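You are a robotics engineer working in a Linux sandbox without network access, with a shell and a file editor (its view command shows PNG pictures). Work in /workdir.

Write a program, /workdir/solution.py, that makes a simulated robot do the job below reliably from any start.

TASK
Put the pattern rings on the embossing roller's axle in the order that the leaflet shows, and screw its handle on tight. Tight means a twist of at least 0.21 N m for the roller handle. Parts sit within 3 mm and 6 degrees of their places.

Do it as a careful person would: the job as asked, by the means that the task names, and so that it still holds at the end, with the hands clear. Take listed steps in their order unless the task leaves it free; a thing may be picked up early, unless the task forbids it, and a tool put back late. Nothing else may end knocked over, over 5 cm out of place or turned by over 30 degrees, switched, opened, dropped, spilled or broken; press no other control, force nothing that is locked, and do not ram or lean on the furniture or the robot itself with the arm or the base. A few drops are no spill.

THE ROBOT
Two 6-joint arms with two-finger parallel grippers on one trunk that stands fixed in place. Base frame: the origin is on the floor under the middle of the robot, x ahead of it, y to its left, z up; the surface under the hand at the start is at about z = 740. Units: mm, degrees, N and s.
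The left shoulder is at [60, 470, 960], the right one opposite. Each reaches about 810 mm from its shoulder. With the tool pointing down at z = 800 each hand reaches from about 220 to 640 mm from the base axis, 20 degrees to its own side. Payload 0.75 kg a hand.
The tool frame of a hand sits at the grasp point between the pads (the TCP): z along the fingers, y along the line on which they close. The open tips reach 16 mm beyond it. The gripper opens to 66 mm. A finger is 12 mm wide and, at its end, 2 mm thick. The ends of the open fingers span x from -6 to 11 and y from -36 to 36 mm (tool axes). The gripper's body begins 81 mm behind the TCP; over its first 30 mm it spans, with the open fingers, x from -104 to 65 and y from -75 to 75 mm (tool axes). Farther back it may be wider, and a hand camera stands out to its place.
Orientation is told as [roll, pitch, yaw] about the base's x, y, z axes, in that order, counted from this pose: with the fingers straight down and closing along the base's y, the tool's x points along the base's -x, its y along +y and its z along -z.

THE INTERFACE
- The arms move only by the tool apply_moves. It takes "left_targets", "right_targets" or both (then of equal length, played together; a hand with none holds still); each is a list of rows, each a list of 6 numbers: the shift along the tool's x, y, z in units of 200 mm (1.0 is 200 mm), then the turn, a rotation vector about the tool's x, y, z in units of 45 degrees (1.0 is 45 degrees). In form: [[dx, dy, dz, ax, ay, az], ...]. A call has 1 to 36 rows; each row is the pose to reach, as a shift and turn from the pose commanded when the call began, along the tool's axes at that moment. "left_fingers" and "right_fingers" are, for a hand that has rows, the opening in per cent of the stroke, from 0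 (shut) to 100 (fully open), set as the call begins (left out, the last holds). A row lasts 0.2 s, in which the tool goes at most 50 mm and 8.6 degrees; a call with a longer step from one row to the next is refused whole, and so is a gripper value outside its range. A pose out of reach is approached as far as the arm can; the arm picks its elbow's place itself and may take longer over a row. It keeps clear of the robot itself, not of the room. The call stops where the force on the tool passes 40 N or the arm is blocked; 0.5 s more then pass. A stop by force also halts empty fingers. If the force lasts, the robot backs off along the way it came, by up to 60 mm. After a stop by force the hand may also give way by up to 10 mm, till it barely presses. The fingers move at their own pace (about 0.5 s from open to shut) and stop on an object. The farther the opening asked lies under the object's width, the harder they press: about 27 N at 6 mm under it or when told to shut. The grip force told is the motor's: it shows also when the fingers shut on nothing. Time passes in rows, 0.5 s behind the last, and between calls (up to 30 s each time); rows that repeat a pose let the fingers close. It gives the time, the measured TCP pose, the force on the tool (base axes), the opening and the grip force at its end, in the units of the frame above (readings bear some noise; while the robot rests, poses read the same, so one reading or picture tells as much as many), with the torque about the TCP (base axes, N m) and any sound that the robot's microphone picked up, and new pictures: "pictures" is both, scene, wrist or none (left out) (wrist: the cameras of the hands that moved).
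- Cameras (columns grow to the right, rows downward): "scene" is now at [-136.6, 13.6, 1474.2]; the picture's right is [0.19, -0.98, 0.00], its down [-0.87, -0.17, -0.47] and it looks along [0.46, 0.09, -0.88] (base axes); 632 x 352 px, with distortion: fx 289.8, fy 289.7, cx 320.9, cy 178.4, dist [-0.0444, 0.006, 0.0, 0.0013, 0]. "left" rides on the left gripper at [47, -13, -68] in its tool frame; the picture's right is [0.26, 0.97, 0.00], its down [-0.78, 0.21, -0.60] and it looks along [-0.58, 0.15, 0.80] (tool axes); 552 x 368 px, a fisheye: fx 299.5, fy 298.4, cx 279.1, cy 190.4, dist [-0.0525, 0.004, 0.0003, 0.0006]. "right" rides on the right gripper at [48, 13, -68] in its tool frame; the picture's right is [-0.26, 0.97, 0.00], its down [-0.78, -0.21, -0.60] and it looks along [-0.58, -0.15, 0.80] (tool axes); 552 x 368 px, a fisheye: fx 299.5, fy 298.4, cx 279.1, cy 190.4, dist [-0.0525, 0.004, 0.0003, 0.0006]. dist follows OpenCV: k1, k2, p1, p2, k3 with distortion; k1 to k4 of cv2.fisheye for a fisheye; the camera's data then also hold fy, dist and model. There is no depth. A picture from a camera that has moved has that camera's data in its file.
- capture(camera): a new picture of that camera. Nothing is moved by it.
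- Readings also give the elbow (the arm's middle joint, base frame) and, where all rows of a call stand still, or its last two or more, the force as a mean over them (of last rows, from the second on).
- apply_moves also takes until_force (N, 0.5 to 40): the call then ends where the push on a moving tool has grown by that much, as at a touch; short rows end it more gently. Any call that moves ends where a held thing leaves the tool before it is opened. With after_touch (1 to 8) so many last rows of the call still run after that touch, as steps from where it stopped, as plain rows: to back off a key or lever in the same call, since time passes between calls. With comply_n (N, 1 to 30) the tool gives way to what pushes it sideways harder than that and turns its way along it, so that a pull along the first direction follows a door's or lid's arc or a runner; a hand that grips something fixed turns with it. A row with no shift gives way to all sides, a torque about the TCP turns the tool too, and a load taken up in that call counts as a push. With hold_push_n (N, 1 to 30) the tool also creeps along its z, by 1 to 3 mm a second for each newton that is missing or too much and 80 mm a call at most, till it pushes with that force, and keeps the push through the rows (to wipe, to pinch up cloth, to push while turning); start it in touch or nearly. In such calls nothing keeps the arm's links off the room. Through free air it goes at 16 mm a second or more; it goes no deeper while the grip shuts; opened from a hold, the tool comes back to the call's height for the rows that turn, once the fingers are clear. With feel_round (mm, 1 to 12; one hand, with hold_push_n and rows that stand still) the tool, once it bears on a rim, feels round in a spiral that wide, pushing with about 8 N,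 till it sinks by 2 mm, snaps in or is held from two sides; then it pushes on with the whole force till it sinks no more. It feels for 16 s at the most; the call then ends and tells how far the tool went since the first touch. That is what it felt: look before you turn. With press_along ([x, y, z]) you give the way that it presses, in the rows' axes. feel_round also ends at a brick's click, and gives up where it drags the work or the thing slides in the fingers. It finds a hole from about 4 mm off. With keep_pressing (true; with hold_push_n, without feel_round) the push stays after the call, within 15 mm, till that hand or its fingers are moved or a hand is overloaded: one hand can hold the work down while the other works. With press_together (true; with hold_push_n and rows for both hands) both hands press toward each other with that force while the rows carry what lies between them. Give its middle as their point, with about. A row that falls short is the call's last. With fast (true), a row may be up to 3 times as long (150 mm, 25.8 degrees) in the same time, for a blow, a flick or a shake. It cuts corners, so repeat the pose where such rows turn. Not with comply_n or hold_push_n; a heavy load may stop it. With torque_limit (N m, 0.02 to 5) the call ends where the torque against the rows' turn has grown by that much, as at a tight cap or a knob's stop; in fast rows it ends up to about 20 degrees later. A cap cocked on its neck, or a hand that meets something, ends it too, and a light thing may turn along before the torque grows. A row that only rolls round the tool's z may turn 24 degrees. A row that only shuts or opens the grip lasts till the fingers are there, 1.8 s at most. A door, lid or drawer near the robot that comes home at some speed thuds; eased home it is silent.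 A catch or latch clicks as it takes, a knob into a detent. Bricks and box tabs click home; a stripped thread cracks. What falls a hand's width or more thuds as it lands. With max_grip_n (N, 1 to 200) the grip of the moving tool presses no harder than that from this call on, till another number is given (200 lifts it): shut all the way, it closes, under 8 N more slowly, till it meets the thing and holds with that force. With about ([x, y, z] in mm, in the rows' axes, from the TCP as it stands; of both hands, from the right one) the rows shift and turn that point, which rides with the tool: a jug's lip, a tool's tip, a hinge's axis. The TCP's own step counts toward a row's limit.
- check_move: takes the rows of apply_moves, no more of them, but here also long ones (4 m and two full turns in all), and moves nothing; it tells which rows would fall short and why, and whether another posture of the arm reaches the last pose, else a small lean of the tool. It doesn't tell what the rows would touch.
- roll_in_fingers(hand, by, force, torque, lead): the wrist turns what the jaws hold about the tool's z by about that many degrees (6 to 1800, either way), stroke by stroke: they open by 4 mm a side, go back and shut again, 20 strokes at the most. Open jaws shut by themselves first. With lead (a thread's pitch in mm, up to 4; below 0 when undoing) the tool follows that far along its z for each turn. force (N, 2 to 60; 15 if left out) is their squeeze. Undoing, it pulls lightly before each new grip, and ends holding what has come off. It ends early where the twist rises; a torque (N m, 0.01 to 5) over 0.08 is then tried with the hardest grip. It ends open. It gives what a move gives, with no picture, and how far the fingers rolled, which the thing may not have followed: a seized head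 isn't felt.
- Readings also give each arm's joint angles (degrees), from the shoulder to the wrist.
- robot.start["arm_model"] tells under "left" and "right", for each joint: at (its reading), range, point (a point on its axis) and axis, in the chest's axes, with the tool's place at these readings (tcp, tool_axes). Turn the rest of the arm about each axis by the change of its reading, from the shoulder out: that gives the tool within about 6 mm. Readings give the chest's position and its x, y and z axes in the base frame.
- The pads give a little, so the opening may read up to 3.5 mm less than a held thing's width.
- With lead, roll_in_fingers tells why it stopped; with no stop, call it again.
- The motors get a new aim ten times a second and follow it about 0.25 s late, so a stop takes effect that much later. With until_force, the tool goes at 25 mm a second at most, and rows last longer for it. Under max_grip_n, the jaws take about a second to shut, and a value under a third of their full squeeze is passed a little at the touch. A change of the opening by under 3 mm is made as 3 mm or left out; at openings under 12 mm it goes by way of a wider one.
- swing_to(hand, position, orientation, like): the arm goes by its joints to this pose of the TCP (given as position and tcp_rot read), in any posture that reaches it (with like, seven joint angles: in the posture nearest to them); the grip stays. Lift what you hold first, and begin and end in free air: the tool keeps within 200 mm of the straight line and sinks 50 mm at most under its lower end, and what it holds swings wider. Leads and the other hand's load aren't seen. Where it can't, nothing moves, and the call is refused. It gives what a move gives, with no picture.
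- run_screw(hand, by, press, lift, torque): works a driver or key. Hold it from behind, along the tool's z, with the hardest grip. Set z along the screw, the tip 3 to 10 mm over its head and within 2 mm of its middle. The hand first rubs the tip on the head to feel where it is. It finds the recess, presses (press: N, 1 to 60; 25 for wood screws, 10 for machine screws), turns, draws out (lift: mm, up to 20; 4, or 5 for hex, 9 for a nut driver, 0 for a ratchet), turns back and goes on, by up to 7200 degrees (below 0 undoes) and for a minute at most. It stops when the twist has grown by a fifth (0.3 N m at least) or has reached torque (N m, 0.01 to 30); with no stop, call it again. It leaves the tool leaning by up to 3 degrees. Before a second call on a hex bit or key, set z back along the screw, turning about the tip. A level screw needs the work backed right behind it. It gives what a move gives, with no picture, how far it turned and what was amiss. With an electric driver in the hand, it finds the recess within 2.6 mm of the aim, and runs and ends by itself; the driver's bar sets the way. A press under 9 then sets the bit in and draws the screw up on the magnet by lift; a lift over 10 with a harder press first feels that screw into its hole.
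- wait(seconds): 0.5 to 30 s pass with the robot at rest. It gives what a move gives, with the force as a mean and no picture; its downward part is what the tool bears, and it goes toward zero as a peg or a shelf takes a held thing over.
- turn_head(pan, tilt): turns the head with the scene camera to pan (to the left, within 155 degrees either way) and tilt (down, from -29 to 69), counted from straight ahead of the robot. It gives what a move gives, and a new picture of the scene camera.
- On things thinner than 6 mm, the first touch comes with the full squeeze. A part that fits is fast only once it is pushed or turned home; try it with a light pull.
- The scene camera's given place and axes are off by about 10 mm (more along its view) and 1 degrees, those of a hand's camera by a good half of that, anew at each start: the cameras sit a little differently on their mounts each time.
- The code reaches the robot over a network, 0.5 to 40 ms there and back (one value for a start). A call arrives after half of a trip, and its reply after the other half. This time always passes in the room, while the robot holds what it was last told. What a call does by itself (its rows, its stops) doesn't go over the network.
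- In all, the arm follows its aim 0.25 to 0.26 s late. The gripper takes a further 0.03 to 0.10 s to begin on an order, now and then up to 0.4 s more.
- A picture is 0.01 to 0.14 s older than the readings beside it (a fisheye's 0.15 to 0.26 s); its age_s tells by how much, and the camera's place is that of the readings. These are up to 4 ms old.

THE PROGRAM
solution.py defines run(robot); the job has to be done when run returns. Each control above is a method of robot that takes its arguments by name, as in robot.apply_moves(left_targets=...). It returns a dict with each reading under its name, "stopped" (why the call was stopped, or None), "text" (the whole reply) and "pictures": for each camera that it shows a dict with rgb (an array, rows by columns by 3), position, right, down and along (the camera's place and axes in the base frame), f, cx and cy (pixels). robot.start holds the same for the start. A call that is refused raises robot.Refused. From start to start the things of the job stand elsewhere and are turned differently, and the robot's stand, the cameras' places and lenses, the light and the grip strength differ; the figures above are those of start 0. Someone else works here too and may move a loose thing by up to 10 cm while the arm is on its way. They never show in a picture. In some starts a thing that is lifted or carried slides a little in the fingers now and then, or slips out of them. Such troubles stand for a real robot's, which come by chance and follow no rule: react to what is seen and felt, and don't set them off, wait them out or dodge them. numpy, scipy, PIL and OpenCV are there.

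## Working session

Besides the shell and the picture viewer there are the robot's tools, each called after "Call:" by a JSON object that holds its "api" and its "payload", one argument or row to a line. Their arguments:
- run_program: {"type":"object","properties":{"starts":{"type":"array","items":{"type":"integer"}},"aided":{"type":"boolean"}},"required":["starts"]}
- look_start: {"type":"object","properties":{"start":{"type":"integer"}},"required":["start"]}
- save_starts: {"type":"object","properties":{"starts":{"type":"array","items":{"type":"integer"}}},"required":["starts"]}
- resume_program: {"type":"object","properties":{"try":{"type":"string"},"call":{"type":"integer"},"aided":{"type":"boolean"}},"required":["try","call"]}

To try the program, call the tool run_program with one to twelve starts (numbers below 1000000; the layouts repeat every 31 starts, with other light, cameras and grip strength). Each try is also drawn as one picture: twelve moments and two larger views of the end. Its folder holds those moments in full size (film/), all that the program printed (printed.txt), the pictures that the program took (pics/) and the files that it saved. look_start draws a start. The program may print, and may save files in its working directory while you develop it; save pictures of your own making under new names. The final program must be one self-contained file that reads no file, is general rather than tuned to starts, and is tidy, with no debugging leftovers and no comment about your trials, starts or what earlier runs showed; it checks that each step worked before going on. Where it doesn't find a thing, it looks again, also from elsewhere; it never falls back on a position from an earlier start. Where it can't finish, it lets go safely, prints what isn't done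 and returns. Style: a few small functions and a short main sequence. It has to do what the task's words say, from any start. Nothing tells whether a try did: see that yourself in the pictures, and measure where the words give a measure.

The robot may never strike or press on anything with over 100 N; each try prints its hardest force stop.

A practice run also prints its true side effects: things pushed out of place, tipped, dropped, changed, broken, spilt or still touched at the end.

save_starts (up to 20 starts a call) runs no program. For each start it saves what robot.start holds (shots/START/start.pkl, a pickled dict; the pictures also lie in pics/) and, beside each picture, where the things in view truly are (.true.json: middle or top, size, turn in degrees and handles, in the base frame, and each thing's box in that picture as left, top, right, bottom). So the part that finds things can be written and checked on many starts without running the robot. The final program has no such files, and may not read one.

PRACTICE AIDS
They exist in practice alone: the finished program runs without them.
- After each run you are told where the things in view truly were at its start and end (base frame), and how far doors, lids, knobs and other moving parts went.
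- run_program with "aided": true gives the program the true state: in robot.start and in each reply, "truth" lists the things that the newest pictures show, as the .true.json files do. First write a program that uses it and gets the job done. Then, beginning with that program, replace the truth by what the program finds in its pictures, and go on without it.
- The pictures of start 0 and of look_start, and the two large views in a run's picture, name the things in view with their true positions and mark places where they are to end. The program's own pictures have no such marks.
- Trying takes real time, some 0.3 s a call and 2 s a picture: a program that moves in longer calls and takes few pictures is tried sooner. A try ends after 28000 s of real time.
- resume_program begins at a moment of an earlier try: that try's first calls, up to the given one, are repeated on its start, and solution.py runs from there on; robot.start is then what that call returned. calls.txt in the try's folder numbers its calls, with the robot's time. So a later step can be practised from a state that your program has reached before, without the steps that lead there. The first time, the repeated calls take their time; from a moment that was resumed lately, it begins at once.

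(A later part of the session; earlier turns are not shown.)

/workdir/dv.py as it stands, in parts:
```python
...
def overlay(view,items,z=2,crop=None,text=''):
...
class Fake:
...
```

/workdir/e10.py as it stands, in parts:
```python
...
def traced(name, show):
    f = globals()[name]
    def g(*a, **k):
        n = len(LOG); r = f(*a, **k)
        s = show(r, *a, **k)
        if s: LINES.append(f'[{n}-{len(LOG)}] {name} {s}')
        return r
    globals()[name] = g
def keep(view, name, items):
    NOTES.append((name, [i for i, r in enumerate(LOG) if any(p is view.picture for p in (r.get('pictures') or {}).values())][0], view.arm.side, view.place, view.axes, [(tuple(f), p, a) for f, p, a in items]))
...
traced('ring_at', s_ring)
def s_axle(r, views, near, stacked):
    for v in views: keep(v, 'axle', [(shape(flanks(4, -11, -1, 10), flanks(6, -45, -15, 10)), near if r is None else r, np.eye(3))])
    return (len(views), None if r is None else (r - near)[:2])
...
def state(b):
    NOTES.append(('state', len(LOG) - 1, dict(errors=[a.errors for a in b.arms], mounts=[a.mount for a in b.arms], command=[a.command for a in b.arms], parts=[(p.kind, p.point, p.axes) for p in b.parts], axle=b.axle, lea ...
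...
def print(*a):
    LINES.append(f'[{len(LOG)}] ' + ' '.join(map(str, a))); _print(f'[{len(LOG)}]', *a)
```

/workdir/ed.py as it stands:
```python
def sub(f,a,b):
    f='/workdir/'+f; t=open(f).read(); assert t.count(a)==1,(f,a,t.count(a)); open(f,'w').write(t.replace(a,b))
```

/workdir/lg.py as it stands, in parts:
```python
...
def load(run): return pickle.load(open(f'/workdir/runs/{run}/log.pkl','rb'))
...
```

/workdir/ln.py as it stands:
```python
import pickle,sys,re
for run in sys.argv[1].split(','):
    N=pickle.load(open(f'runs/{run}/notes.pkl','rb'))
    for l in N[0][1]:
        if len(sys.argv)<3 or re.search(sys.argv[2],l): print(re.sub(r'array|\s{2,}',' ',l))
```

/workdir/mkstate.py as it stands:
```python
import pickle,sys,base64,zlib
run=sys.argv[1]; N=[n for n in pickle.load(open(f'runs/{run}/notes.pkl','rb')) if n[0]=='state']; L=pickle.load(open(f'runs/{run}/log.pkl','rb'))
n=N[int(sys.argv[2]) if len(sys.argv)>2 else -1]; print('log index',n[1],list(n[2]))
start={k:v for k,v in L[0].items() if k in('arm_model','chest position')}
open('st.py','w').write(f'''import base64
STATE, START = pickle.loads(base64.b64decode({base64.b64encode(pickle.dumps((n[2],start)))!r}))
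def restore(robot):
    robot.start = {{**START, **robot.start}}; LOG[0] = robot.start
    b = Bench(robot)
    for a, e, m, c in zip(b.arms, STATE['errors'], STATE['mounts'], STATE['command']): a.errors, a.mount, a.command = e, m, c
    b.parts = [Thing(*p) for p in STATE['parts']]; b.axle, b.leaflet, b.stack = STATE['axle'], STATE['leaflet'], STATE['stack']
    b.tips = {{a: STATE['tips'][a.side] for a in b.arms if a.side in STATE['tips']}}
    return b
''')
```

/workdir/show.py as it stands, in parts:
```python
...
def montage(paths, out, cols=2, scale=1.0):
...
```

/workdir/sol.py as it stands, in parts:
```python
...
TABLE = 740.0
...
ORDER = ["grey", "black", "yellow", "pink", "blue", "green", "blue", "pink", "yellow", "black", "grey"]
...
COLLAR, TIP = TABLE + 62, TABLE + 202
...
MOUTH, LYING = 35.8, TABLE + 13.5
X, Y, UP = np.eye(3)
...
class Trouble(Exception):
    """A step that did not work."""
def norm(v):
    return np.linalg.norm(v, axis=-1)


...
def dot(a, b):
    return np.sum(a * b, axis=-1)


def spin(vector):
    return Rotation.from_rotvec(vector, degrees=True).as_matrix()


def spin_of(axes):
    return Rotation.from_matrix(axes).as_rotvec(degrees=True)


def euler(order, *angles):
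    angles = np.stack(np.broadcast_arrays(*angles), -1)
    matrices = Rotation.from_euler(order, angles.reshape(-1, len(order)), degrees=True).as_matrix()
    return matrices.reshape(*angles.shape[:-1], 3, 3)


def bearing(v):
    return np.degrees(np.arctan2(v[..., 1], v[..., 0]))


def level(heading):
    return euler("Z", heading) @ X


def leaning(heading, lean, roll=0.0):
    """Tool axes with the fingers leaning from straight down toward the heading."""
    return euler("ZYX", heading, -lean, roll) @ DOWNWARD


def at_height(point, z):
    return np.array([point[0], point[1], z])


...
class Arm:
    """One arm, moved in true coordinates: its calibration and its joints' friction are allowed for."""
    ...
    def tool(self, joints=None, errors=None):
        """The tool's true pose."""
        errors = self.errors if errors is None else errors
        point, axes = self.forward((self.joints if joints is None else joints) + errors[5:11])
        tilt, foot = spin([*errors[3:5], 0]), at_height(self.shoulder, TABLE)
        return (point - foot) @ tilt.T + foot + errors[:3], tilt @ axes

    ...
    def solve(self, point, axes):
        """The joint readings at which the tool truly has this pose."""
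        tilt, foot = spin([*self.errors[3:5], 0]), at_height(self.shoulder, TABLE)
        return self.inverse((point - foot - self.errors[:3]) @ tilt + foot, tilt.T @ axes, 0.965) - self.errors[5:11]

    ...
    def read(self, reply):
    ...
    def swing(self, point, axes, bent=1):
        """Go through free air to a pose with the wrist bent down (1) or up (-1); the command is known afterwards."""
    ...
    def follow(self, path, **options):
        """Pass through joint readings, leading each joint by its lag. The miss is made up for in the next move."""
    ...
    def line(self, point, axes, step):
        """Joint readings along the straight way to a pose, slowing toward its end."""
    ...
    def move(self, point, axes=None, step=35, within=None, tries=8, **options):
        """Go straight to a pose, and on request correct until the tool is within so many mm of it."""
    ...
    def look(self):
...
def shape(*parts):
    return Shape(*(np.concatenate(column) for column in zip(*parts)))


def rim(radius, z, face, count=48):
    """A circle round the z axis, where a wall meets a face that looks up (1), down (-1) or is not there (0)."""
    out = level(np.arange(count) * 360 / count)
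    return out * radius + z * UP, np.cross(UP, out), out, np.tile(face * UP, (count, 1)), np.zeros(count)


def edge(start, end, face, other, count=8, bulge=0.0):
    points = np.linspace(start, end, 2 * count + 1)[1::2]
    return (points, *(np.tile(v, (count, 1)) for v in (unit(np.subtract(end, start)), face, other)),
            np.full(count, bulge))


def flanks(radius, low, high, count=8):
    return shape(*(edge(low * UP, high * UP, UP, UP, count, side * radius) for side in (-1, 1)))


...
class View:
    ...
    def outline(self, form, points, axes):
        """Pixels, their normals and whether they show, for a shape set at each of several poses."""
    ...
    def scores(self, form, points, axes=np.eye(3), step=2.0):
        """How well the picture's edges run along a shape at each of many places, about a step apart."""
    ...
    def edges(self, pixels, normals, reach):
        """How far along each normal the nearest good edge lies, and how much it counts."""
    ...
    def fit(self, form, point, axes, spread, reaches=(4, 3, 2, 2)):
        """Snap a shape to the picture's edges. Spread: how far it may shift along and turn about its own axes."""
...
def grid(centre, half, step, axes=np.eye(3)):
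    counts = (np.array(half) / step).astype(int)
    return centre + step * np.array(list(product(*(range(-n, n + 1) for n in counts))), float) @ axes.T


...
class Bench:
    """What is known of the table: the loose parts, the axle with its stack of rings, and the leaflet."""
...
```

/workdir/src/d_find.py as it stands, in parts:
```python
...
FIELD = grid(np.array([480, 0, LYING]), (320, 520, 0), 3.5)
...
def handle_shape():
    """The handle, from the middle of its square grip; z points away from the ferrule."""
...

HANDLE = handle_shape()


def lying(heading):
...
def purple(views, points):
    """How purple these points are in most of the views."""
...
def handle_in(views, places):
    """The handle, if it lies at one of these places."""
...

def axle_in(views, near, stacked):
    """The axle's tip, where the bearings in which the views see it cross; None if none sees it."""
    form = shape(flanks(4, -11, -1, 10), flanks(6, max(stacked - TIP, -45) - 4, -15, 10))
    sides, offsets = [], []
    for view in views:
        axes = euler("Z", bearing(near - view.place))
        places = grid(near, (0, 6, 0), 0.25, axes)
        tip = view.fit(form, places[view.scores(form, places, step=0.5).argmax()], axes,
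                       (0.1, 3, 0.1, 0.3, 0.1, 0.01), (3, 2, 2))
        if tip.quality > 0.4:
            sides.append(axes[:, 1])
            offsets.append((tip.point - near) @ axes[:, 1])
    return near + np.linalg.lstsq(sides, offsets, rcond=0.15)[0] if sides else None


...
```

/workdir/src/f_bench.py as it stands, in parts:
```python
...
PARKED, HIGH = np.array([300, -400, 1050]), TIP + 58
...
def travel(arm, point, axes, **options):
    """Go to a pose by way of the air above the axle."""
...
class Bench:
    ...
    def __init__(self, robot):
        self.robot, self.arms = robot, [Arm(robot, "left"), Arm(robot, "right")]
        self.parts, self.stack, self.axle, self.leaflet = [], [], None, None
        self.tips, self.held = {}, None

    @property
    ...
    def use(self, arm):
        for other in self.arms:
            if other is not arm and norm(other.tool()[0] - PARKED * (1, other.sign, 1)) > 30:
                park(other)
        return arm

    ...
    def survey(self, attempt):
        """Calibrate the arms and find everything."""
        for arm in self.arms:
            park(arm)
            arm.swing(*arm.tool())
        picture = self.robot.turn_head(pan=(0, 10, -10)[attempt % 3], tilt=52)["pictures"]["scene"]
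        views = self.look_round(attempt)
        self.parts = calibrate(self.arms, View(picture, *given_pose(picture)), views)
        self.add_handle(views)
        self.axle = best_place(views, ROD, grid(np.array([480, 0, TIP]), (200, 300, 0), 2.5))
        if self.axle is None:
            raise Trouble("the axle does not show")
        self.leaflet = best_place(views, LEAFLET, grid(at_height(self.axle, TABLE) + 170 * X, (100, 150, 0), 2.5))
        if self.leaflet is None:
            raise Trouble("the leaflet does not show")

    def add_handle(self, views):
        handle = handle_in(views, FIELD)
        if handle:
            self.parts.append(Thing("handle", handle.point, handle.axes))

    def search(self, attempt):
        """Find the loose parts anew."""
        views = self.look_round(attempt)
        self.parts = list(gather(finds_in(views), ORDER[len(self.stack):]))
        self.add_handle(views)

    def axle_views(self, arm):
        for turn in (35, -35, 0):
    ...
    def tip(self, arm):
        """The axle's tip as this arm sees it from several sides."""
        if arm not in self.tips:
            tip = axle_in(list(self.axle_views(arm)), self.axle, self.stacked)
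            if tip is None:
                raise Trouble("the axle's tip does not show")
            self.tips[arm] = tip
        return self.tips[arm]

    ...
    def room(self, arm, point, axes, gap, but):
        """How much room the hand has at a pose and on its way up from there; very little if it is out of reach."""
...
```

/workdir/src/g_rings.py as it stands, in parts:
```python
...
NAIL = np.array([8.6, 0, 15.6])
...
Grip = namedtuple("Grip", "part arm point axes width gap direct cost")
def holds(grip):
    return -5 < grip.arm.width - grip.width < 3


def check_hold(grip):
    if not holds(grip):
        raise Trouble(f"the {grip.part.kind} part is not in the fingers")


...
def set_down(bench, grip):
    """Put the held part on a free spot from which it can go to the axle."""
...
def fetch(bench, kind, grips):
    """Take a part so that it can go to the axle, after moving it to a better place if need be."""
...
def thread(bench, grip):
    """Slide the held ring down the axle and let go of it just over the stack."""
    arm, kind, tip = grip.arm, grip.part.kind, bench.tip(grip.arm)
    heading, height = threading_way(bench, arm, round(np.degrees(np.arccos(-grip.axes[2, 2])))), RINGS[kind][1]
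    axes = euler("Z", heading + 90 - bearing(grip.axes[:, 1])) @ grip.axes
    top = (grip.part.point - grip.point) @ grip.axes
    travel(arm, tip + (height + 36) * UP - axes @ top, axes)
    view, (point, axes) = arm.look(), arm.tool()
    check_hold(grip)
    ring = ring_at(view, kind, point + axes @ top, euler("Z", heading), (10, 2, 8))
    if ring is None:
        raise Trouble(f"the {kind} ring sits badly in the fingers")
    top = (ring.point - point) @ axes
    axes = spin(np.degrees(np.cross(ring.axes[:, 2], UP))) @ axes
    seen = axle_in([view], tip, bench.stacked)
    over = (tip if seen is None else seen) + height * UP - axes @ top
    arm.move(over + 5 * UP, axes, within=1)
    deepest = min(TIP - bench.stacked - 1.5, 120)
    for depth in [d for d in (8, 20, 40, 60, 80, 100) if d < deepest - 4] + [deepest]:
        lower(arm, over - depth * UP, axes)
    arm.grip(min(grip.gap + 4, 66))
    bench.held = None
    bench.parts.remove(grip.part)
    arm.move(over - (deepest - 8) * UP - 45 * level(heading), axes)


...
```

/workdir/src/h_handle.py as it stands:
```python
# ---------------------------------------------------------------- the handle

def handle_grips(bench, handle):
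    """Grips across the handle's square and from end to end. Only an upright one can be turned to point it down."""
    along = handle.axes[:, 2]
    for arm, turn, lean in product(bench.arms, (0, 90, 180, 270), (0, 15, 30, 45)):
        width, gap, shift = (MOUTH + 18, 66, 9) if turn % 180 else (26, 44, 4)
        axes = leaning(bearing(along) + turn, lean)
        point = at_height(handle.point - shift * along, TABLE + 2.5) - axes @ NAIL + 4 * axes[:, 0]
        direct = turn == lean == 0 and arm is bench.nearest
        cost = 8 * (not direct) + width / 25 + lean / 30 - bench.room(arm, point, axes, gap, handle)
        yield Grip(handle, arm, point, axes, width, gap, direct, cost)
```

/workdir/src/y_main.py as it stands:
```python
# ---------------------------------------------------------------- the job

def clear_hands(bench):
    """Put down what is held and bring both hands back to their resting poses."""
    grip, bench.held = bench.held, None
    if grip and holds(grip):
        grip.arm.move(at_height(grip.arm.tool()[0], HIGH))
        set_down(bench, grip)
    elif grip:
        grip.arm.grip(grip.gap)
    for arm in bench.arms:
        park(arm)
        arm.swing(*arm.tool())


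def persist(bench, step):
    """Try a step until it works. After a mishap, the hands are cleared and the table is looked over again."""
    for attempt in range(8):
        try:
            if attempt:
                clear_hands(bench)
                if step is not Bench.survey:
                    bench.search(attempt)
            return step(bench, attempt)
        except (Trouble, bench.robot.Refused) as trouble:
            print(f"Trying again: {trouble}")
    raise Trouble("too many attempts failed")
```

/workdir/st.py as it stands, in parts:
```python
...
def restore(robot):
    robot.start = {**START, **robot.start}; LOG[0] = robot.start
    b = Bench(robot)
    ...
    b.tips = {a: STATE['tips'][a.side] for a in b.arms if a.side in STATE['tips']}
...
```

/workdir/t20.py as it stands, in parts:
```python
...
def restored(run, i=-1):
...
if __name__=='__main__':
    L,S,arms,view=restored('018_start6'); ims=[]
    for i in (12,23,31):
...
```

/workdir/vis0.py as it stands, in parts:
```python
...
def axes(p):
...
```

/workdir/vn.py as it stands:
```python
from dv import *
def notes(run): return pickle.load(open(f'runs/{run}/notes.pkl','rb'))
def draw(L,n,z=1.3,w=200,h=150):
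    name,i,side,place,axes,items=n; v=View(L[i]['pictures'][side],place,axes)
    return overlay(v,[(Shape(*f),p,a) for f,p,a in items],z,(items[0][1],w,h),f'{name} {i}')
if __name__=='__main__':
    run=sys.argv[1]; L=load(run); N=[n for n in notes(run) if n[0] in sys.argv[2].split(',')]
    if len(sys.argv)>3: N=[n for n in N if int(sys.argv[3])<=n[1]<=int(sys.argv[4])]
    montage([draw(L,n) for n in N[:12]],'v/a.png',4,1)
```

View /workdir/v/a.png

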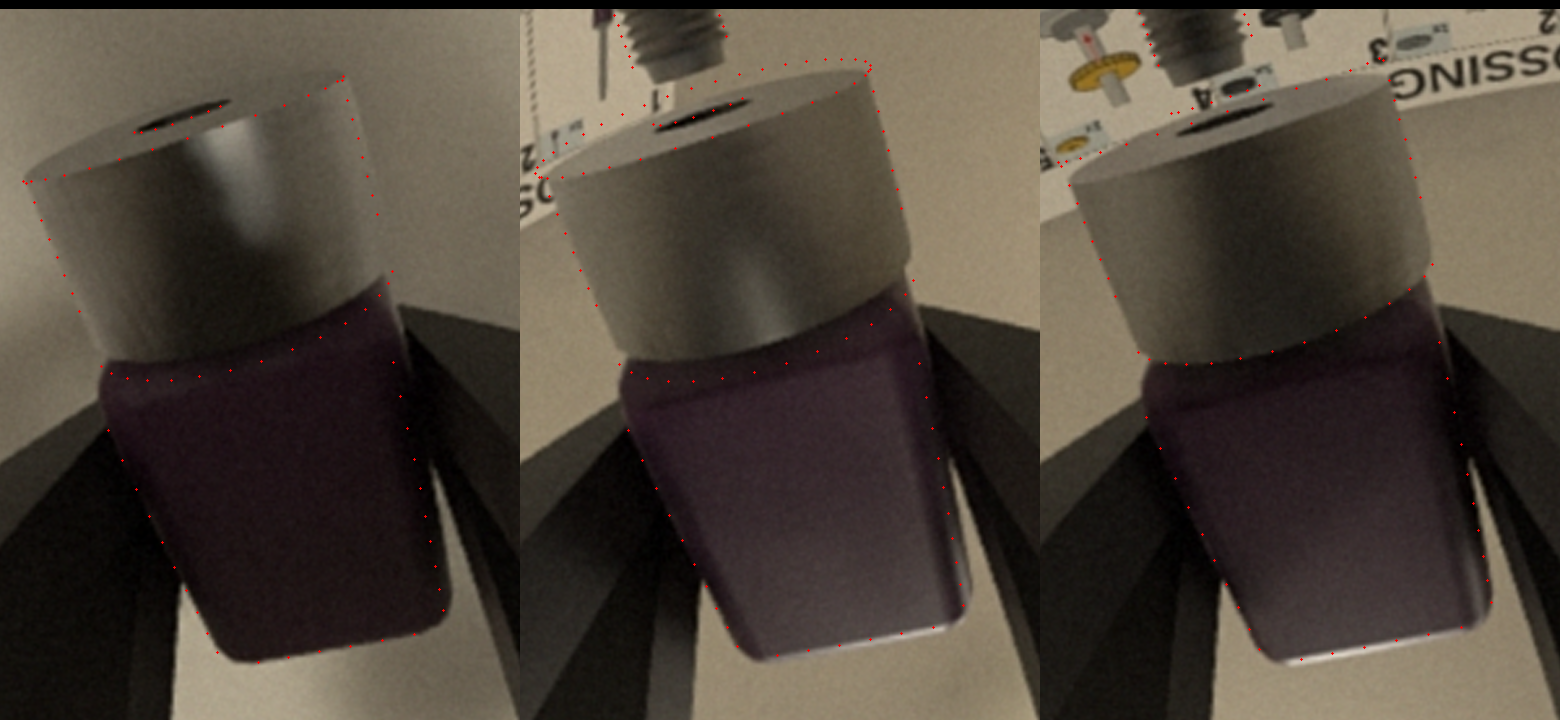

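```bash
cd /workdir && cat > t21.py <<'E'
from t20 import *
L,S,arms,view=restored('018_start6')
def always(part):
    p=list(part); p[2]=p[2]*0-UP; p[3]=p[3]*0-UP; return p
def form(d):
    top,hole,end,c=d
    m=rim(14,-MOUTH,-1,48); h=rim(hole,-MOUTH,-1,24)
    parts=[m,h,flanks(14,-MOUTH,top,12),rim(14,top,0,48)]
    for face,other in zip(level(np.arange(4)*90),level(np.arange(4)*90+90)):
        corner=11.9*(face+other)
        parts+=[edge(corner-2*other+end*UP,corner-22*other+end*UP,face,UP,6)]
    return shape(*parts)
ims=[]
for i in (12,16,18,23,26,31):
    v=view(i); p,a=v.tool; hp,ha=p+a@S['held'][0],a@S['held'][1]
    x=np.r_[np.zeros(6),-19.8,3.7,17,0]
    def px(x): return v.outline(form(x[6:]),(hp+a@x[:3])[None],a@spin(x[3:6])@a.T@ha)
    for reach in (5,4,3,2,2):
        P,N,sh=px(x); s,w=v.edges(P[0],N[0],reach); w=w*sh[0]
        J=np.array([dot(px(x+0.05*e)[0][0]-P[0],N[0])/0.05 for e in np.eye(10)]).T
        st=np.zeros(10)
        for k in range(5):
            ww=w/(1+((s-J@st)/0.8)**2); st=np.linalg.solve((J.T*ww)@J+np.diag([.01]*3+[1,.01,1]+[.01]*4),J.T@(ww*s))
        x+=st
    print(i,x, 'mouth',(hp+a@x[:3]-MOUTH*(a@spin(x[3:6])@a.T@ha)[:,2]-p)@a, ww.sum()/sh.sum())
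    ims.append(overlay(v,[(form(x[6:]),hp+a@x[:3],a@spin(x[3:6])@a.T@ha)],2,((265,135),190,250)))
montage(ims[::2]+ims[5:],'v/a.png',4,1)
E
python3 t21.py
```

```text
12 [  0.38   0.8   -1.57  -0.66  -0.02  -0.35 -20.15   4.55  15.71   0.  ] mouth [36.18 -0.05  1.28] 0.703879104106159
16 [  0.25   0.52  -1.29  -0.05  -0.28  -0.05 -20.08   4.31  14.77   0.  ] mouth [36.06 -0.12  1.72] 0.7512254608144523
18 [  0.22   0.56  -1.31  -0.08  -0.32  -0.09 -20.1    4.37  14.74   0.  ] mouth [36.02 -0.11  1.73] 0.7717941767572276
23 [  0.23   0.62  -1.33  -0.15  -0.3   -0.18 -20.09   4.36  14.73   0.  ] mouth [36.04 -0.1   1.69] 0.763870279923451
26 [  0.09   0.65  -1.39  -0.25  -0.49  -0.2  -20.13   4.41  14.7    0.  ] mouth [35.89 -0.09  1.76] 0.7578412838142128
31 [  0.12   0.59  -0.64  -0.46   0.7   -0.05 -20.01   5.02  15.8    0.  ] mouth [35.91 -0.06  1.76] 0.871866614216631
```

View /workdir/v/a.png

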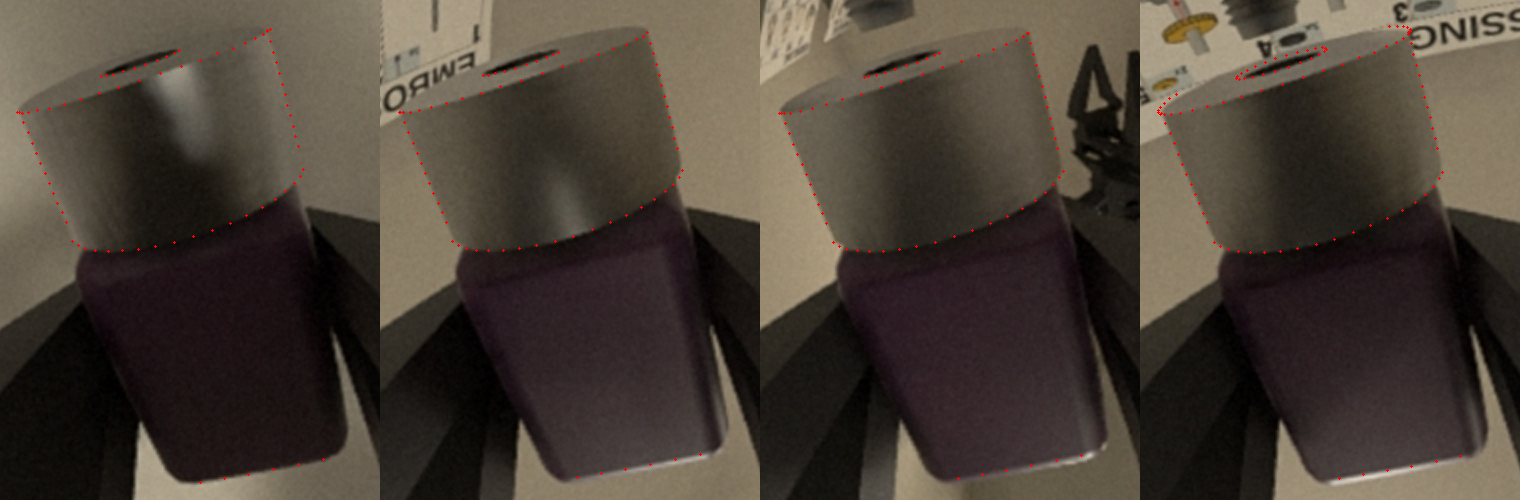

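```bash
cd /workdir && cat > t22.py <<'E'
from t20 import *
L,S,arms,view=restored('018_start6'); tip=S['tips']['right']; ims=[]; A=[];B=[]
for i in (23,26,31):
    v=view(i); axes=euler('Z',bearing(tip-v.place)); F=flanks(3.7,-7,-1.5,10)
    places=grid(tip,(0,6,0),0.25,axes); sc=v.scores(F,places,step=.3)
    m=v.fit(F,places[sc.argmax()],axes,(0.1,3,0.1,0.3,0.1,0.01),(3,2,2)); print(i,bearing(tip-v.place),(places[sc.argmax()]-tip)@axes,sc.max(),(m.point-tip)@axes,m.quality, v.place[2]-942, v.tool[0][2]-942)
    A.append(axes[:,1]);B.append((m.point-tip)@axes[:,1])
    ims.append(overlay(v,[(shape(F,rim(3,0,1,24)),m.point,m.axes)],6,((232,28),230,170)))
d=np.linalg.lstsq(A,B,rcond=.1)[0]; print(d@euler('Z',S['heading']), np.array(A)@d-B)
print(S['errors'][1])
montage(ims,'v/a.png',3,1)
E
python3 t22.py
```

```text
23 39.686092430612405 [-0.    0.25  0.  ] 0.6311639758199818 [ 0.    0.24 -0.  ] 0.6016717804103724 -3.06498920973695 40.482533754195856
26 84.54208131424093 [0.   0.75 0.  ] 0.41538863450574404 [ 0.   0.6 -0. ] 0.5911773750316517 -3.200948239238869 40.782450698173875
31 -4.7349914361200005 [ 0.   -0.25  0.  ] 0.6264357778281845 [ 0.   -0.24 -0.  ] 0.6123603154085203 -3.557566688699012 40.43790192235349
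[-0.55  0.34  0.  ] [ 0. -0. -0.]
[ 2.16  1.32  0.9   0.06  0.11  0.09 -0.07  0.15 -0.2   2.02  0.41 -4.06 -1.82  4.95 -0.41 -0.13 -0.08]
```

```bash
cd /workdir && python3 - <<'E'
from ed import sub
sub('src/d_find.py','''HANDLE = handle_shape()
''','''HANDLE = handle_shape()
FERRULE = shape(rim(14, -MOUTH, -1), rim(4, -MOUTH, -1, 12), flanks(14, -MOUTH, -20, 12), rim(14, -20, 0))
''')
sub('src/d_find.py','''def axle_in(views, near, stacked):
    """The axle's tip, where the bearings in which the views see it cross; None if none sees it."""
    form = shape(flanks(4, -11, -1, 10), flanks(6, max(stacked - TIP, -45) - 4, -15, 10))
    sides''','''def handle_at(view, point, axes):
    """The handle close to the camera, where it may have slid or tipped between the pads, or None."""
    places, tips = grid(point, (7, 0, 9), 1.0, axes), axes @ euler("Y", np.arange(-15, 16, 3))
    scores = np.array([view.scores(FERRULE, places, tipped, 0.7) for tipped in tips])
    tipped, place = np.unravel_index(scores.argmax(), scores.shape)
    handle = view.fit(FERRULE, places[place], tips[tipped], (3, 2, 3, 0.3, 3, 0.01), (6, 4, 3, 2, 2))
    return handle if handle.quality > 0.4 else None


def bare_axle(stacked):
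    return shape(flanks(4, -11, -1, 10), flanks(6, max(stacked - TIP, -45) - 4, -15, 10))


def axle_in(views, near, form):
    """The axle's tip, where the bearings in which the views see it cross; None if none sees it."""
    sides''')
sub('src/d_find.py','view.scores(form, places, step=0.5).argmax()], axes,\n                       (0.1, 3','view.scores(form, places, step=0.4).argmax()], axes,\n                       (0.1, 3')
sub('src/f_bench.py','self.axle, self.stacked)','self.axle, bare_axle(self.stacked))')
sub('src/g_rings.py','axle_in([view], tip, bench.stacked)','axle_in([view], tip, bare_axle(bench.stacked))')
sub('src/f_bench.py','''        self.tips, self.held = {}, None
''','''        self.tips, self.held, self.mounted = {}, None, False
''')
sub('src/f_bench.py','''        handle = handle_in(views, FIELD)
        if handle:''','''        handle = handle_in(views, FIELD)
        if handle:''')
sub('src/f_bench.py','''ORDER[len(self.stack):]))
        self.add_handle(views)
''','''ORDER[len(self.stack):]))
        self.add_handle(views)
        self.mounted = purple(views, self.axle[None] + 28 * UP)[0] > 0.06
''')
open('src/h_handle.py','w').write('''# ---------------------------------------------------------------- the handle

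# The arms cannot reach over the axle from above, so a level hand turns the handle, a quarter turn at a time.
STROKE, TIGHT = 45, 0.3
# The mouth of the handle's thread and the way to its other end, in the tool's frame.
Hold = namedtuple("Hold", "mouth along")
MIDDLE = Hold(np.array([MOUTH, 0, 2]), -X)


def handle_grips(bench, handle):
    """Grips across the handle's square and from end to end; only one from straight above is of use at the axle."""
    along = handle.axes[:, 2]
    for arm, turn, lean in product(bench.arms, (0, 90, 180, 270), (0, 15, 30, 45)):
        width, gap, shift = (MOUTH + 18, 66, 9) if turn % 180 else (26, 44, 0)
        axes, direct = leaning(bearing(along) + turn, lean), turn == lean == 0
        point = at_height(handle.point - shift * along, TABLE + 2.5) - axes @ (NAIL - (15 if direct else 4) * X)
        direct = direct and norm(bench.axle - arm.shoulder) < 690
        cost = 8 * (not direct) + width / 25 + lean / 30 - bench.room(arm, point, axes, gap, handle)
        yield Grip(handle, arm, point, axes, width, gap, direct, cost)


def upright(arm, hold, tip, turn, height):
    """The tool's pose that stands the handle over the axle's tip, with its mouth at this height above it."""
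    axes = leaning(bearing(tip - arm.shoulder) + turn, 90)
    axes = spin(np.degrees(np.cross(axes @ hold.along, UP))) @ axes
    return tip + height * UP - axes @ hold.mouth, axes


def turn_hand(bench, arm, lean):
    """Swing the hand from pointing down (lean 0) to level (90) or back, in the air in front of the axle."""
    heading = bearing(bench.axle - arm.shoulder)
    down, flat = ((at_height(bench.axle - back * level(heading), HIGH + 40), leaning(heading, angle))
                  for back, angle in ((150, 0), (90, 90)))
    travel(arm, *(down if lean else flat))
    arm.swing(*(flat if lean else down), bent=-1 if lean else 1)


def hold_in(view, arm, point, axes):
    """How the handle sits in the hand, given its likely pose in the tool's frame."""
    here, tool = arm.tool()
    handle = handle_at(view, here + tool @ point, tool @ axes)
    if handle is None:
        raise Trouble("the handle does not show between the fingers")
    return Hold((handle.point - MOUTH * handle.axes[:, 2] - here) @ tool, handle.axes[:, 2] @ tool)


def height_of(arm, hold):
    """How far the handle's mouth is above the axle's tip."""
    point, axes = arm.tool()
    return (point + axes @ hold.mouth)[2] - TIP


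def put_on(bench, grip):
    """Bring the handle over the axle's tip and dab it down, a little aside each time, till the tip slips in."""
    arm, tip = grip.arm, bench.tip(grip.arm)
    likely = (grip.part.point - grip.point) @ grip.axes, grip.axes.T @ grip.part.axes
    turn_hand(bench, arm, 90)
    hold, views = hold_in(arm.look(), arm, *likely), []
    arm.move(*upright(arm, hold, tip, 0, 25))
    for turn in (STROKE, -STROKE, 0):
        arm.move(*upright(arm, hold, tip, turn, 7), within=2.5, tries=3)
        views.append(arm.look())
    seen, hold = axle_in(views, tip, flanks(3.7, -6, -1.5, 10)), hold_in(views[-1], arm, *likely)
    tip, across = tip if seen is None else seen, euler("Z", bearing(tip - arm.shoulder))
    for aside in sorted(grid(np.zeros(3), (5, 3, 0), 1.5), key=lambda aside: norm(aside * (1, 1.7, 0)))[:17]:
        arm.move(*upright(arm, hold, tip + across @ aside, 0, 3.5), within=0.8, tries=5)
        arm.move(*upright(arm, hold, tip + across @ aside, 0, -9), step=3)
        check_hold(grip)
        if height_of(arm, hold) < -4:
            bench.held, bench.mounted, bench.tips[arm] = None, True, tip
            bench.parts.remove(grip.part)
            arm.move(*upright(arm, hold, tip, STROKE, -10))
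            arm.move(*upright(arm, hold, tip, -STROKE, -11))
            return
        arm.move(arm.tool()[0] + 4 * UP)
    raise Trouble("the handle does not go over the axle's tip")


def screw_down(bench, arm):
    """Turn the handle clockwise, pressing lightly, till the twist is well over what is asked."""
    tip = bench.tips.get(arm, bench.axle)
    for _ in range(32):
        arm.grip(56)
        arm.move(*upright(arm, MIDDLE, tip, STROKE, -9), within=2, tries=3)
        arm.grip(0)
        if not 21 < arm.width < 38:
            raise Trouble("the handle is not between the fingers")
        stopped = arm.follow(arm.line(*upright(arm, MIDDLE, tip, -STROKE, -12), 5), torque_limit=TIGHT)
        if stopped:
            arm.grip(56)
            hold = hold_in(arm.look(), arm, MIDDLE.mouth - MOUTH * X, euler("Y", -90))
            if "torque" not in stopped or height_of(arm, hold) > bench.stacked - TIP + 2.5:
                raise Trouble(f"the handle is not yet down on the rings: {stopped}")
            return
    raise Trouble("the handle turns without getting tight")


def add_handle(bench, attempt):
    if bench.mounted:
        arm = bench.use(bench.nearest)
        turn_hand(bench, arm, 90)
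        arm.move(*upright(arm, MIDDLE, bench.axle, 0, 50))
        arm.move(*upright(arm, MIDDLE, bench.axle, 0, -9))
    else:
        grip = fetch(bench, "handle", handle_grips)
        arm = grip.arm
        put_on(bench, grip)
    screw_down(bench, arm)
''')
sub('src/y_main.py','''    grip, bench.held = bench.held, None
    if grip and holds(grip):
        grip.arm.move(at_height(grip.arm.tool()[0], HIGH))
        set_down(bench, grip)
    elif grip:
        grip.arm.grip(grip.gap)
    for arm in bench.arms:
''','''    for arm in bench.arms:
        grip = bench.held if bench.held and bench.held.arm is arm and holds(bench.held) else None
        if grip is None:
            arm.grip(66)
        arm.move(at_height(arm.tool()[0], HIGH + 40))
        if arm.bent < 0:
            turn_hand(bench, arm, 0)
        if grip:
            set_down(bench, grip)
    bench.held = None
    for arm in bench.arms:
''')
sub('src/f_bench.py','def add_handle(self, views):','def note_handle(self, views):')
s=open('src/f_bench.py').read().replace('self.add_handle(','self.note_handle('); open('src/f_bench.py','w').write(s)
sub('e10.py','def s_axle(r, views, near, stacked):\n    for v in views: keep(v, \'axle\', [(shape(flanks(4, -11, -1, 10), flanks(6, -45, -15, 10)), near','def s_axle(r, views, near, form):\n    for v in views: keep(v, \'axle\', [(form, near')
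open('e10.py','a').write('''def s_handle(r, view, point, axes):
    if r: keep(view, 'handle', [(FERRULE, r.point, r.axes)])
    return r and ((r.point - point) @ axes, spin_of(axes.T @ r.axes), round(r.quality, 2))
traced('handle_at', s_handle)
def s_height(r, arm, hold):
    p, a = arm.tool(); t = [t for t in arm.reply.get('truth', []) if t['name'] == 'roller handle']
    return (((p + a @ hold.mouth - BENCH[0].tips[arm]) @ euler('Z', bearing(p - arm.shoulder))).round(1), t and t[0]['centre'])
traced('height_of', s_height)
BENCH = []
''')
E
cat > e17.py <<'E'
@spied
def run(robot):
    b = restore(robot); BENCH.append(b)
    persist(b, add_handle); clear_hands(b); print('done')
E
python3 mkstate.py 017_start6; ./build.sh spy.py e10.py st.py e17.py && python3 -c "import solution"
```

```text
log index 318 ['errors', 'mounts', 'command', 'parts', 'axle', 'leaflet', 'tips', 'stack']
```

Call:
{"api": "resume_program", "payload": {
  "try": "017_start6",
  "call": 318,
  "aided": true
}}

```text
start 6: the program ran to its end; ended at 856 s after 162 calls; force stops 0; side effects: none; picture: runs/023_start6/film.png
truly, at the start (base frame, mm): guide ring middle [540.0, -6.0, 744.0], turned 102.0 degrees; spacer ring middle [362.0, -27.0, 745.0], turned 48.0 degrees; fluted ring middle [369.0, 211.0, 744.0], turned -149.0 degrees; ribbed ring middle [484.0, -192.0, 747.0], turned -92.0 degrees; beaded ring middle [502.0, 180.0, 745.0], turned -138.0 degrees; quilted ring middle [460.0, 79.0, 751.0], turned 123.0 degrees; beaded ring middle [285.0, -216.0, 745.0], turned -99.0 degrees; ribbed ring middle [341.0, -109.0, 747.0], turned -130.0 degrees; fluted ring middle [518.0, -355.0, 744.0], turned 150.0 degrees; spacer ring middle [281.0, 161.0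, 745.0], turned -58.0 degrees; guide ring middle [494.0, -109.0, 744.0], turned 35.0 degrees; roller handle middle [386.0, -226.0, 754.0], turned 17.0 degrees; roller axle middle [440.0, -40.0, 845.0], turned -90.0 degrees; pink macaron box inner wall middle [362.0, -438.0, 741.0], turned to 0.0 degrees (shut 90.0, open 0.0); short pillar middle [396.0, 410.0, 796.0], turned -90.0 degrees; sugar rose middle [292.0, 410.0, 781.0], turned -90.0 degrees
truly, at the end (base frame, mm): guide ring middle [440.0, -39.0, 806.0], turned 123.0 degrees; fluted ring middle [440.0, -39.0, 825.0], turned -130.0 degrees; ribbed ring middle [439.0, -39.0, 894.0], turned -48.0 degrees; beaded ring middle [439.0, -39.0, 850.0], turned -127.0 degrees; quilted ring middle [439.0, -39.0, 866.0], turned 129.0 degrees; beaded ring middle [439.0, -39.0, 882.0], turned -130.0 degrees; ribbed ring middle [440.0, -40.0, 837.0], turned -120.0 degrees; fluted ring middle [439.0, -39.0, 906.0], turned -147.0 degrees; spacer ring middle [439.0, -39.0, 916.0], turned -96.0 degrees; guide ring middle [439.0, -40.0, 925.0], turned 0.0 degrees; roller handle middle [440.0, -39.0, 957.0], turned -159.0 degrees; heart topper middle [344.0, 435.0, 796.0], turned -90.0 degrees; sugar rose middle [292.0, 410.0, 781.0], turned -90.0 degrees; sugar rose middle [292.0, 460.0, 781.0], turned -90.0 degrees; short pillar middle [396.0, 410.0, 796.0], turned -90.0 degrees; short pillar middle [396.0, 460.0, 796.0], turned -90.0 degrees
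truly, parts that move: pink macaron box inner wall turns from 90 (shut) to 0 (open) degrees: 0 at the start, 0 to 0 on the way, 0 at the end; pink macaron box wall top turns from 90 (shut) to 0 (open) degrees: -0 at the start, -0 to -0 on the way, -0 at the end; pink macaron box right front ear turns from 90 (shut) to 0 (open) degrees: -0 at the start, -0 to -0 on the way, -0 at the end; pink macaron box front wall turns from 90 (shut) to 0 (open) degrees: -0 at the start, -0 to -0 on the way, -0 at the end
[102] Trying again: the handle is not yet down on the rings: stopped in row 7 (right hand): the torque grew by the amount asked; the commanded pose is now the measured one
[163] done
```

```bash
cd /workdir && python3 ln.py 023_start6 && python3 vn.py 023_start6 handle,axle
```

```text
[2-9] pick_up ('handle', 'right', True, -9.0, 'lean', 0, 'shift',  ([ 0.03, -0.19]), 'w', 25.2)
[13-13] handle_at ( ([-1.96, 0.36, 0.96]),  ([ 0. , -2.21, 0. ]), 0.74)
[21-21] axle_in (3,  ([-0.66, -0.35]))
[21-21] handle_at ( ([-2.05, 0.36, 1.46]),  ([-0. , -1.97, -0. ]), 0.75)
[23-23] height_of ( ([ 0.5, 0.8, -7.1]), [441.0, -38.0, 962.0])
[102-102] handle_at ( ([-1.26, 0.06, 1.17]),  ([-0.19, -6.6 , -0.01]), 0.62)
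[102-102] height_of ( ([ 3.6, 0.9, -9.1]), [440.0, -40.0, 957.0])
[102] Trying again: the handle is not yet down on the rings: stopped in row 7 (right hand): the torque grew by the amount asked; the commanded pose is now the measured one
[153-153] handle_at ( ([-5.72, -0.29, -3.1 ]),  ([-0.06, -2.87, -0. ]), 0.52)
[153-153] height_of ( ([ -3.6, -1.1, -11.6]), [440.0, -39.0, 957.0])
[163] done
```

View /workdir/v/a.png

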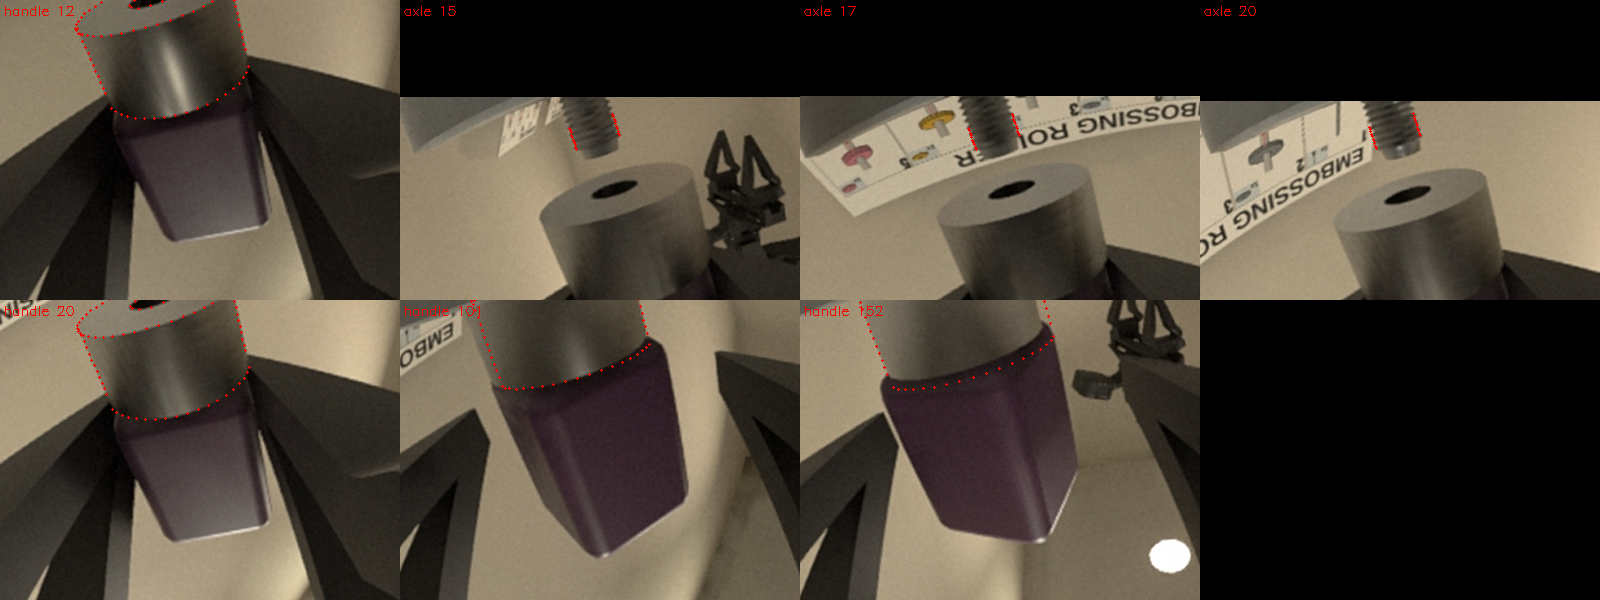

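```bash
cd /workdir && python3 - <<'E'
from t20 import *
L=load('023_start6'); a=Arm(Fake(L[0]),'right')
for i in list(range(92,104))+list(range(145,154)):
    r=L[i]; a.read(r); t=[(t['centre'],t['yaw']) for t in r.get('truth',[]) if t['name']=='roller handle']
    print(i,r['clock'],len(r['call'][1].get('right_targets',[])),round(bearing(a.told[1][:,2]),1),a.told[0],a.width,r['right_moment'],t,(r['stopped'] or '')[:60])
E
```

```text
92 706.9 2 95.1 [428.8 -43.  973.9] 56.2 [0.06, -0.01, 0.19] [([440.0, -40.0, 957.0], -32.0)] 
93 708.5 1 95.2 [428.8 -42.7 973.9] 32.8 [-0.12, 0.02, 0.12] [([441.0, -40.0, 957.0], -32.0)] 
94 712.8 19 2.4 [430.5 -47.7 972.4] 32.8 [-0.14, 0.01, 0.26] [([439.0, -41.0, 957.0], -122.0)] 
95 713.7 1 2.3 [430.2 -47.4 969.8] 55.8 [-0.03, 0.09, 0.15] [([440.0, -40.0, 957.0], -122.0)] 
96 718.3 20 95.5 [425.5 -43.  972.3] 55.8 [-0.08, 0.02, -0.19] [([440.0, -40.0, 957.0], -122.0)] 
97 719.2 2 95.3 [427.9 -42.7 972.7] 55.8 [0.18, 0.02, 0.05] [([440.0, -40.0, 957.0], -122.0)] 
98 720.1 1 95.4 [428.7 -43.1 972.6] 32.8 [-0.24, 0.1, -0.22] [([440.0, -40.0, 957.0], -122.0)] 
99 723.1 20 62.5 [430.3 -41.4 974.2] 32.4 [0.09, -0.07, -0.1] [([439.0, -40.0, 957.0], -150.0)] stopped in row 7 (right hand): the torque grew by the amount
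100 724.0 1 62.6 [430.2 -41.3 973.8] 56.2 [0.07, -0.02, -0.03] [([440.0, -40.0, 957.0], -150.0)] 
101 724.7 1 62.7 [430.3 -41.2 973.9] 56.2 [0.12, -0.02, -0.04] [([440.0, -40.0, 957.0], -150.0)] 
102 726.0 0 62.7 [430.3 -41.2 974. ] 56.2 [0.04, 0.01, -0.02] [([440.0, -40.0, 957.0], -150.0)] 
103 726.9 0 62.6 [430.4 -41.1 974.1] 56.2 [0.03, 0.02, -0.03] [([440.0, -40.0, 957.0], -150.0)] 
145 832.9 1 48.9 [430.3 -42.7 970.7] 56.2 [0.07, -0.02, -0.05] [([440.0, -40.0, 957.0], -150.0)] 
146 835.4 10 94.8 [430.3 -44.2 979.4] 56.2 [-0.09, 0.0, -0.2] [([440.0, -40.0, 957.0], -150.0)] 
147 836.4 2 95.1 [429.2 -44.2 975.7] 56.2 [-0.19, 0.02, -0.05] [([440.0, -40.0, 957.0], -150.0)] 
148 837.2 2 95.1 [427.4 -43.5 973.8] 56.2 [-0.16, -0.03, -0.06] [([440.0, -40.0, 957.0], -150.0)] 
149 838.2 1 95.2 [426.9 -43.  973.6] 31.7 [-0.15, -0.1, 0.11] [([440.0, -40.0, 957.0], -152.0)] 
150 839.3 19 87.4 [425.8 -42.7 974. ] 31.7 [-0.1, 0.04, -0.13] [([438.0, -41.0, 957.0], -159.0)] stopped in row 3 (right hand): the torque grew by the amount
151 840.2 1 87.5 [426.1 -42.5 974.6] 55.4 [-0.02, -0.01, -0.05] [([440.0, -39.0, 957.0], -159.0)] 
152 840.9 1 87.5 [426.2 -42.4 974.7] 55.4 [-0.01, -0.03, -0.03] [([440.0, -39.0, 957.0], -159.0)] 
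153 842.0 0 87.6 [426.4 -42.4 974.9] 55.4 [0.0, -0.01, -0.02] [([440.0, -39.0, 957.0], -159.0)] 
```

```bash
cd /workdir && python3 - <<'E'
from t20 import *
L=load('023_start6'); a=Arm(Fake(L[0]),'right')
for i in range(21,70):
    r=L[i]; a.read(r); t=[t for t in r.get('truth',[]) if t['name']=='roller handle'][0]; h=bearing(a.told[1][:,2])
    print(i,len(r['call'][1].get('right_targets',[])),round(h,1),a.told[0][2],a.width,t['centre'][2],'off',round((t['yaw']-h+45)%90-45),end=' | ' if i%3 else '\n')
E
```

```text
21 2 48.9 979.7 25.2 973.0 off 0
22 7 48.7 968.9 25.2 962.0 off 0 | 23 11 95.4 967.0 32.0 962.0 off -41 | 24 20 2.5 965.7 32.0 962.0 off -38
25 1 2.0 962.4 56.2 961.0 off -38 | 26 20 95.4 972.8 56.2 961.0 off -41 | 27 1 95.6 972.5 33.5 962.0 off -41
28 20 2.2 970.9 33.5 961.0 off -38 | 29 1 2.1 971.2 56.5 961.0 off -37 | 30 20 95.8 972.5 56.5 961.0 off -41
31 2 95.6 972.9 56.5 961.0 off -41 | 32 1 95.5 973.2 33.1 961.0 off -41 | 33 20 2.2 971.6 33.1 961.0 off -37
34 1 2.0 971.3 56.2 961.0 off -37 | 35 20 95.2 973.8 56.2 961.0 off -40 | 36 1 95.3 974.0 32.8 961.0 off -40
37 20 1.9 972.3 32.8 961.0 off -37 | 38 1 1.8 972.0 55.8 960.0 off -37 | 39 20 95.4 971.0 55.8 960.0 off -40
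40 2 95.4 972.9 55.8 960.0 off -40 | 41 1 95.3 973.4 33.1 961.0 off -40 | 42 20 1.9 971.7 33.1 960.0 off -37
43 1 1.8 970.2 56.2 960.0 off -37 | 44 20 95.4 970.8 56.2 960.0 off -40 | 45 2 95.3 974.2 56.2 960.0 off -40
46 1 95.4 974.4 33.1 960.0 off -40 | 47 20 2.4 972.9 33.1 960.0 off -37 | 48 1 2.3 972.6 56.2 960.0 off -37
49 20 95.2 971.7 56.2 960.0 off -40 | 50 2 95.5 973.8 56.2 960.0 off -41 | 51 1 95.5 974.3 33.1 960.0 off -41
52 20 2.0 972.5 33.1 960.0 off -37 | 53 1 1.9 972.8 56.2 960.0 off -37 | 54 20 95.6 971.3 56.2 960.0 off -41
55 2 95.3 973.5 56.2 960.0 off -40 | 56 1 95.3 973.8 33.1 960.0 off -40 | 57 20 1.9 972.4 33.1 959.0 off -37
58 1 1.9 972.3 56.2 959.0 off -37 | 59 20 95.6 971.2 56.2 959.0 off -41 | 60 2 95.4 973.4 56.2 959.0 off -40
61 1 95.1 973.8 33.1 959.0 off -40 | 62 19 2.2 972.2 33.1 959.0 off -37 | 63 1 2.1 971.9 56.2 959.0 off -37
64 20 95.5 971.6 56.2 959.0 off -41 | 65 2 95.2 972.7 56.2 959.0 off -40 | 66 1 95.1 973.2 33.1 959.0 off -39
67 19 2.1 971.8 33.1 959.0 off -36 | 68 1 2.0 971.5 56.2 959.0 off -36 | 69 20 95.6 971.2 56.2 959.0 off -40
```

```bash
cd /workdir && python3 - <<'E'
from ed import sub
sub('src/d_find.py','''FERRULE = shape(rim(14, -MOUTH, -1), rim(4, -MOUTH, -1, 12), flanks(14, -MOUTH, -20, 12), rim(14, -20, 0))
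''','''NECK = shape(flanks(14, -31, -20, 10), rim(14, -20, 0))
FERRULE = shape(NECK, rim(14, -MOUTH, -1), rim(4, -MOUTH, -1, 12))
''')
sub('src/d_find.py','''def bare_axle(''','''def seated(view, seat):
    """Whether the handle stands with its mouth down at this point, as seen from beside the axle."""
    places = grid(seat + MOUTH * UP, (2.5, 2.5, 8), 0.8)
    near = places[view.scores(NECK, places, step=0.6).argmax()]
    handle = view.fit(NECK, near, np.eye(3), (1, 1, 3, 0.3, 0.3, 0.01), (4, 3, 2, 2))
    return handle.quality > 0.4 and abs(handle.point[2] - MOUTH - seat[2]) < 3


def bare_axle(''')
sub('src/h_handle.py','''            arm.move(*upright(arm, hold, tip, STROKE, -10))
''','')
sub('src/h_handle.py','''            hold = hold_in(arm.look(), arm, MIDDLE.mouth - MOUTH * X, euler("Y", -90))
            if "torque" not in stopped or height_of(arm, hold) > bench.stacked - TIP + 2.5:
''','''            if "torque" not in stopped or not seated(arm.look(), at_height(tip, bench.stacked)):
''')
open('e10.py','a').write('''def s_seated(r, view, seat):
    places = grid(seat + MOUTH * UP, (2.5, 2.5, 8), 0.8)
    near = places[view.scores(NECK, places, step=0.6).argmax()]
    m = view.fit(NECK, near, np.eye(3), (1, 1, 3, 0.3, 0.3, 0.01), (4, 3, 2, 2)); keep(view, 'handle', [(NECK, m.point, m.axes)])
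    return (r, m.point - seat - MOUTH * UP, round(m.quality, 2))
traced('seated', s_seated)
''')
E
OUT=sol.py ./build.sh; python3 - <<'E'
from t20 import *
L,S,arms,view=restored('017_start6'); L[:]=load('023_start6'); seat=at_height(S['tips']['right'],930)+[-.66,-.35,0]
for i in (101,152):
    v=view(i); places = grid(seat + MOUTH * UP, (2.5, 2.5, 8), 0.8)
    near = places[v.scores(NECK, places, step=0.6).argmax()]
    m = v.fit(NECK, near, np.eye(3), (1, 1, 3, 0.3, 0.3, 0.01), (4, 3, 2, 2)); print(m.point-seat-MOUTH*UP,m.quality)
E
cat > e11.py <<'E'
@spied
def run(robot):
    b = Bench(robot); BENCH.append(b); persist(b, Bench.survey); state(b)
    print(len(b.parts), b.axle, b.leaflet - b.axle)
    for _ in ORDER: persist(b, add_ring)
    state(b)
    persist(b, add_handle); clear_hands(b); print('done')
E
./build.sh spy.py e10.py e11.py && python3 -c "import solution"
```

```text
[-0.44 -1.24 -0.24] 0.8121979544977224
[-0.08 -0.79 -0.4 ] 0.8824906614727496
```

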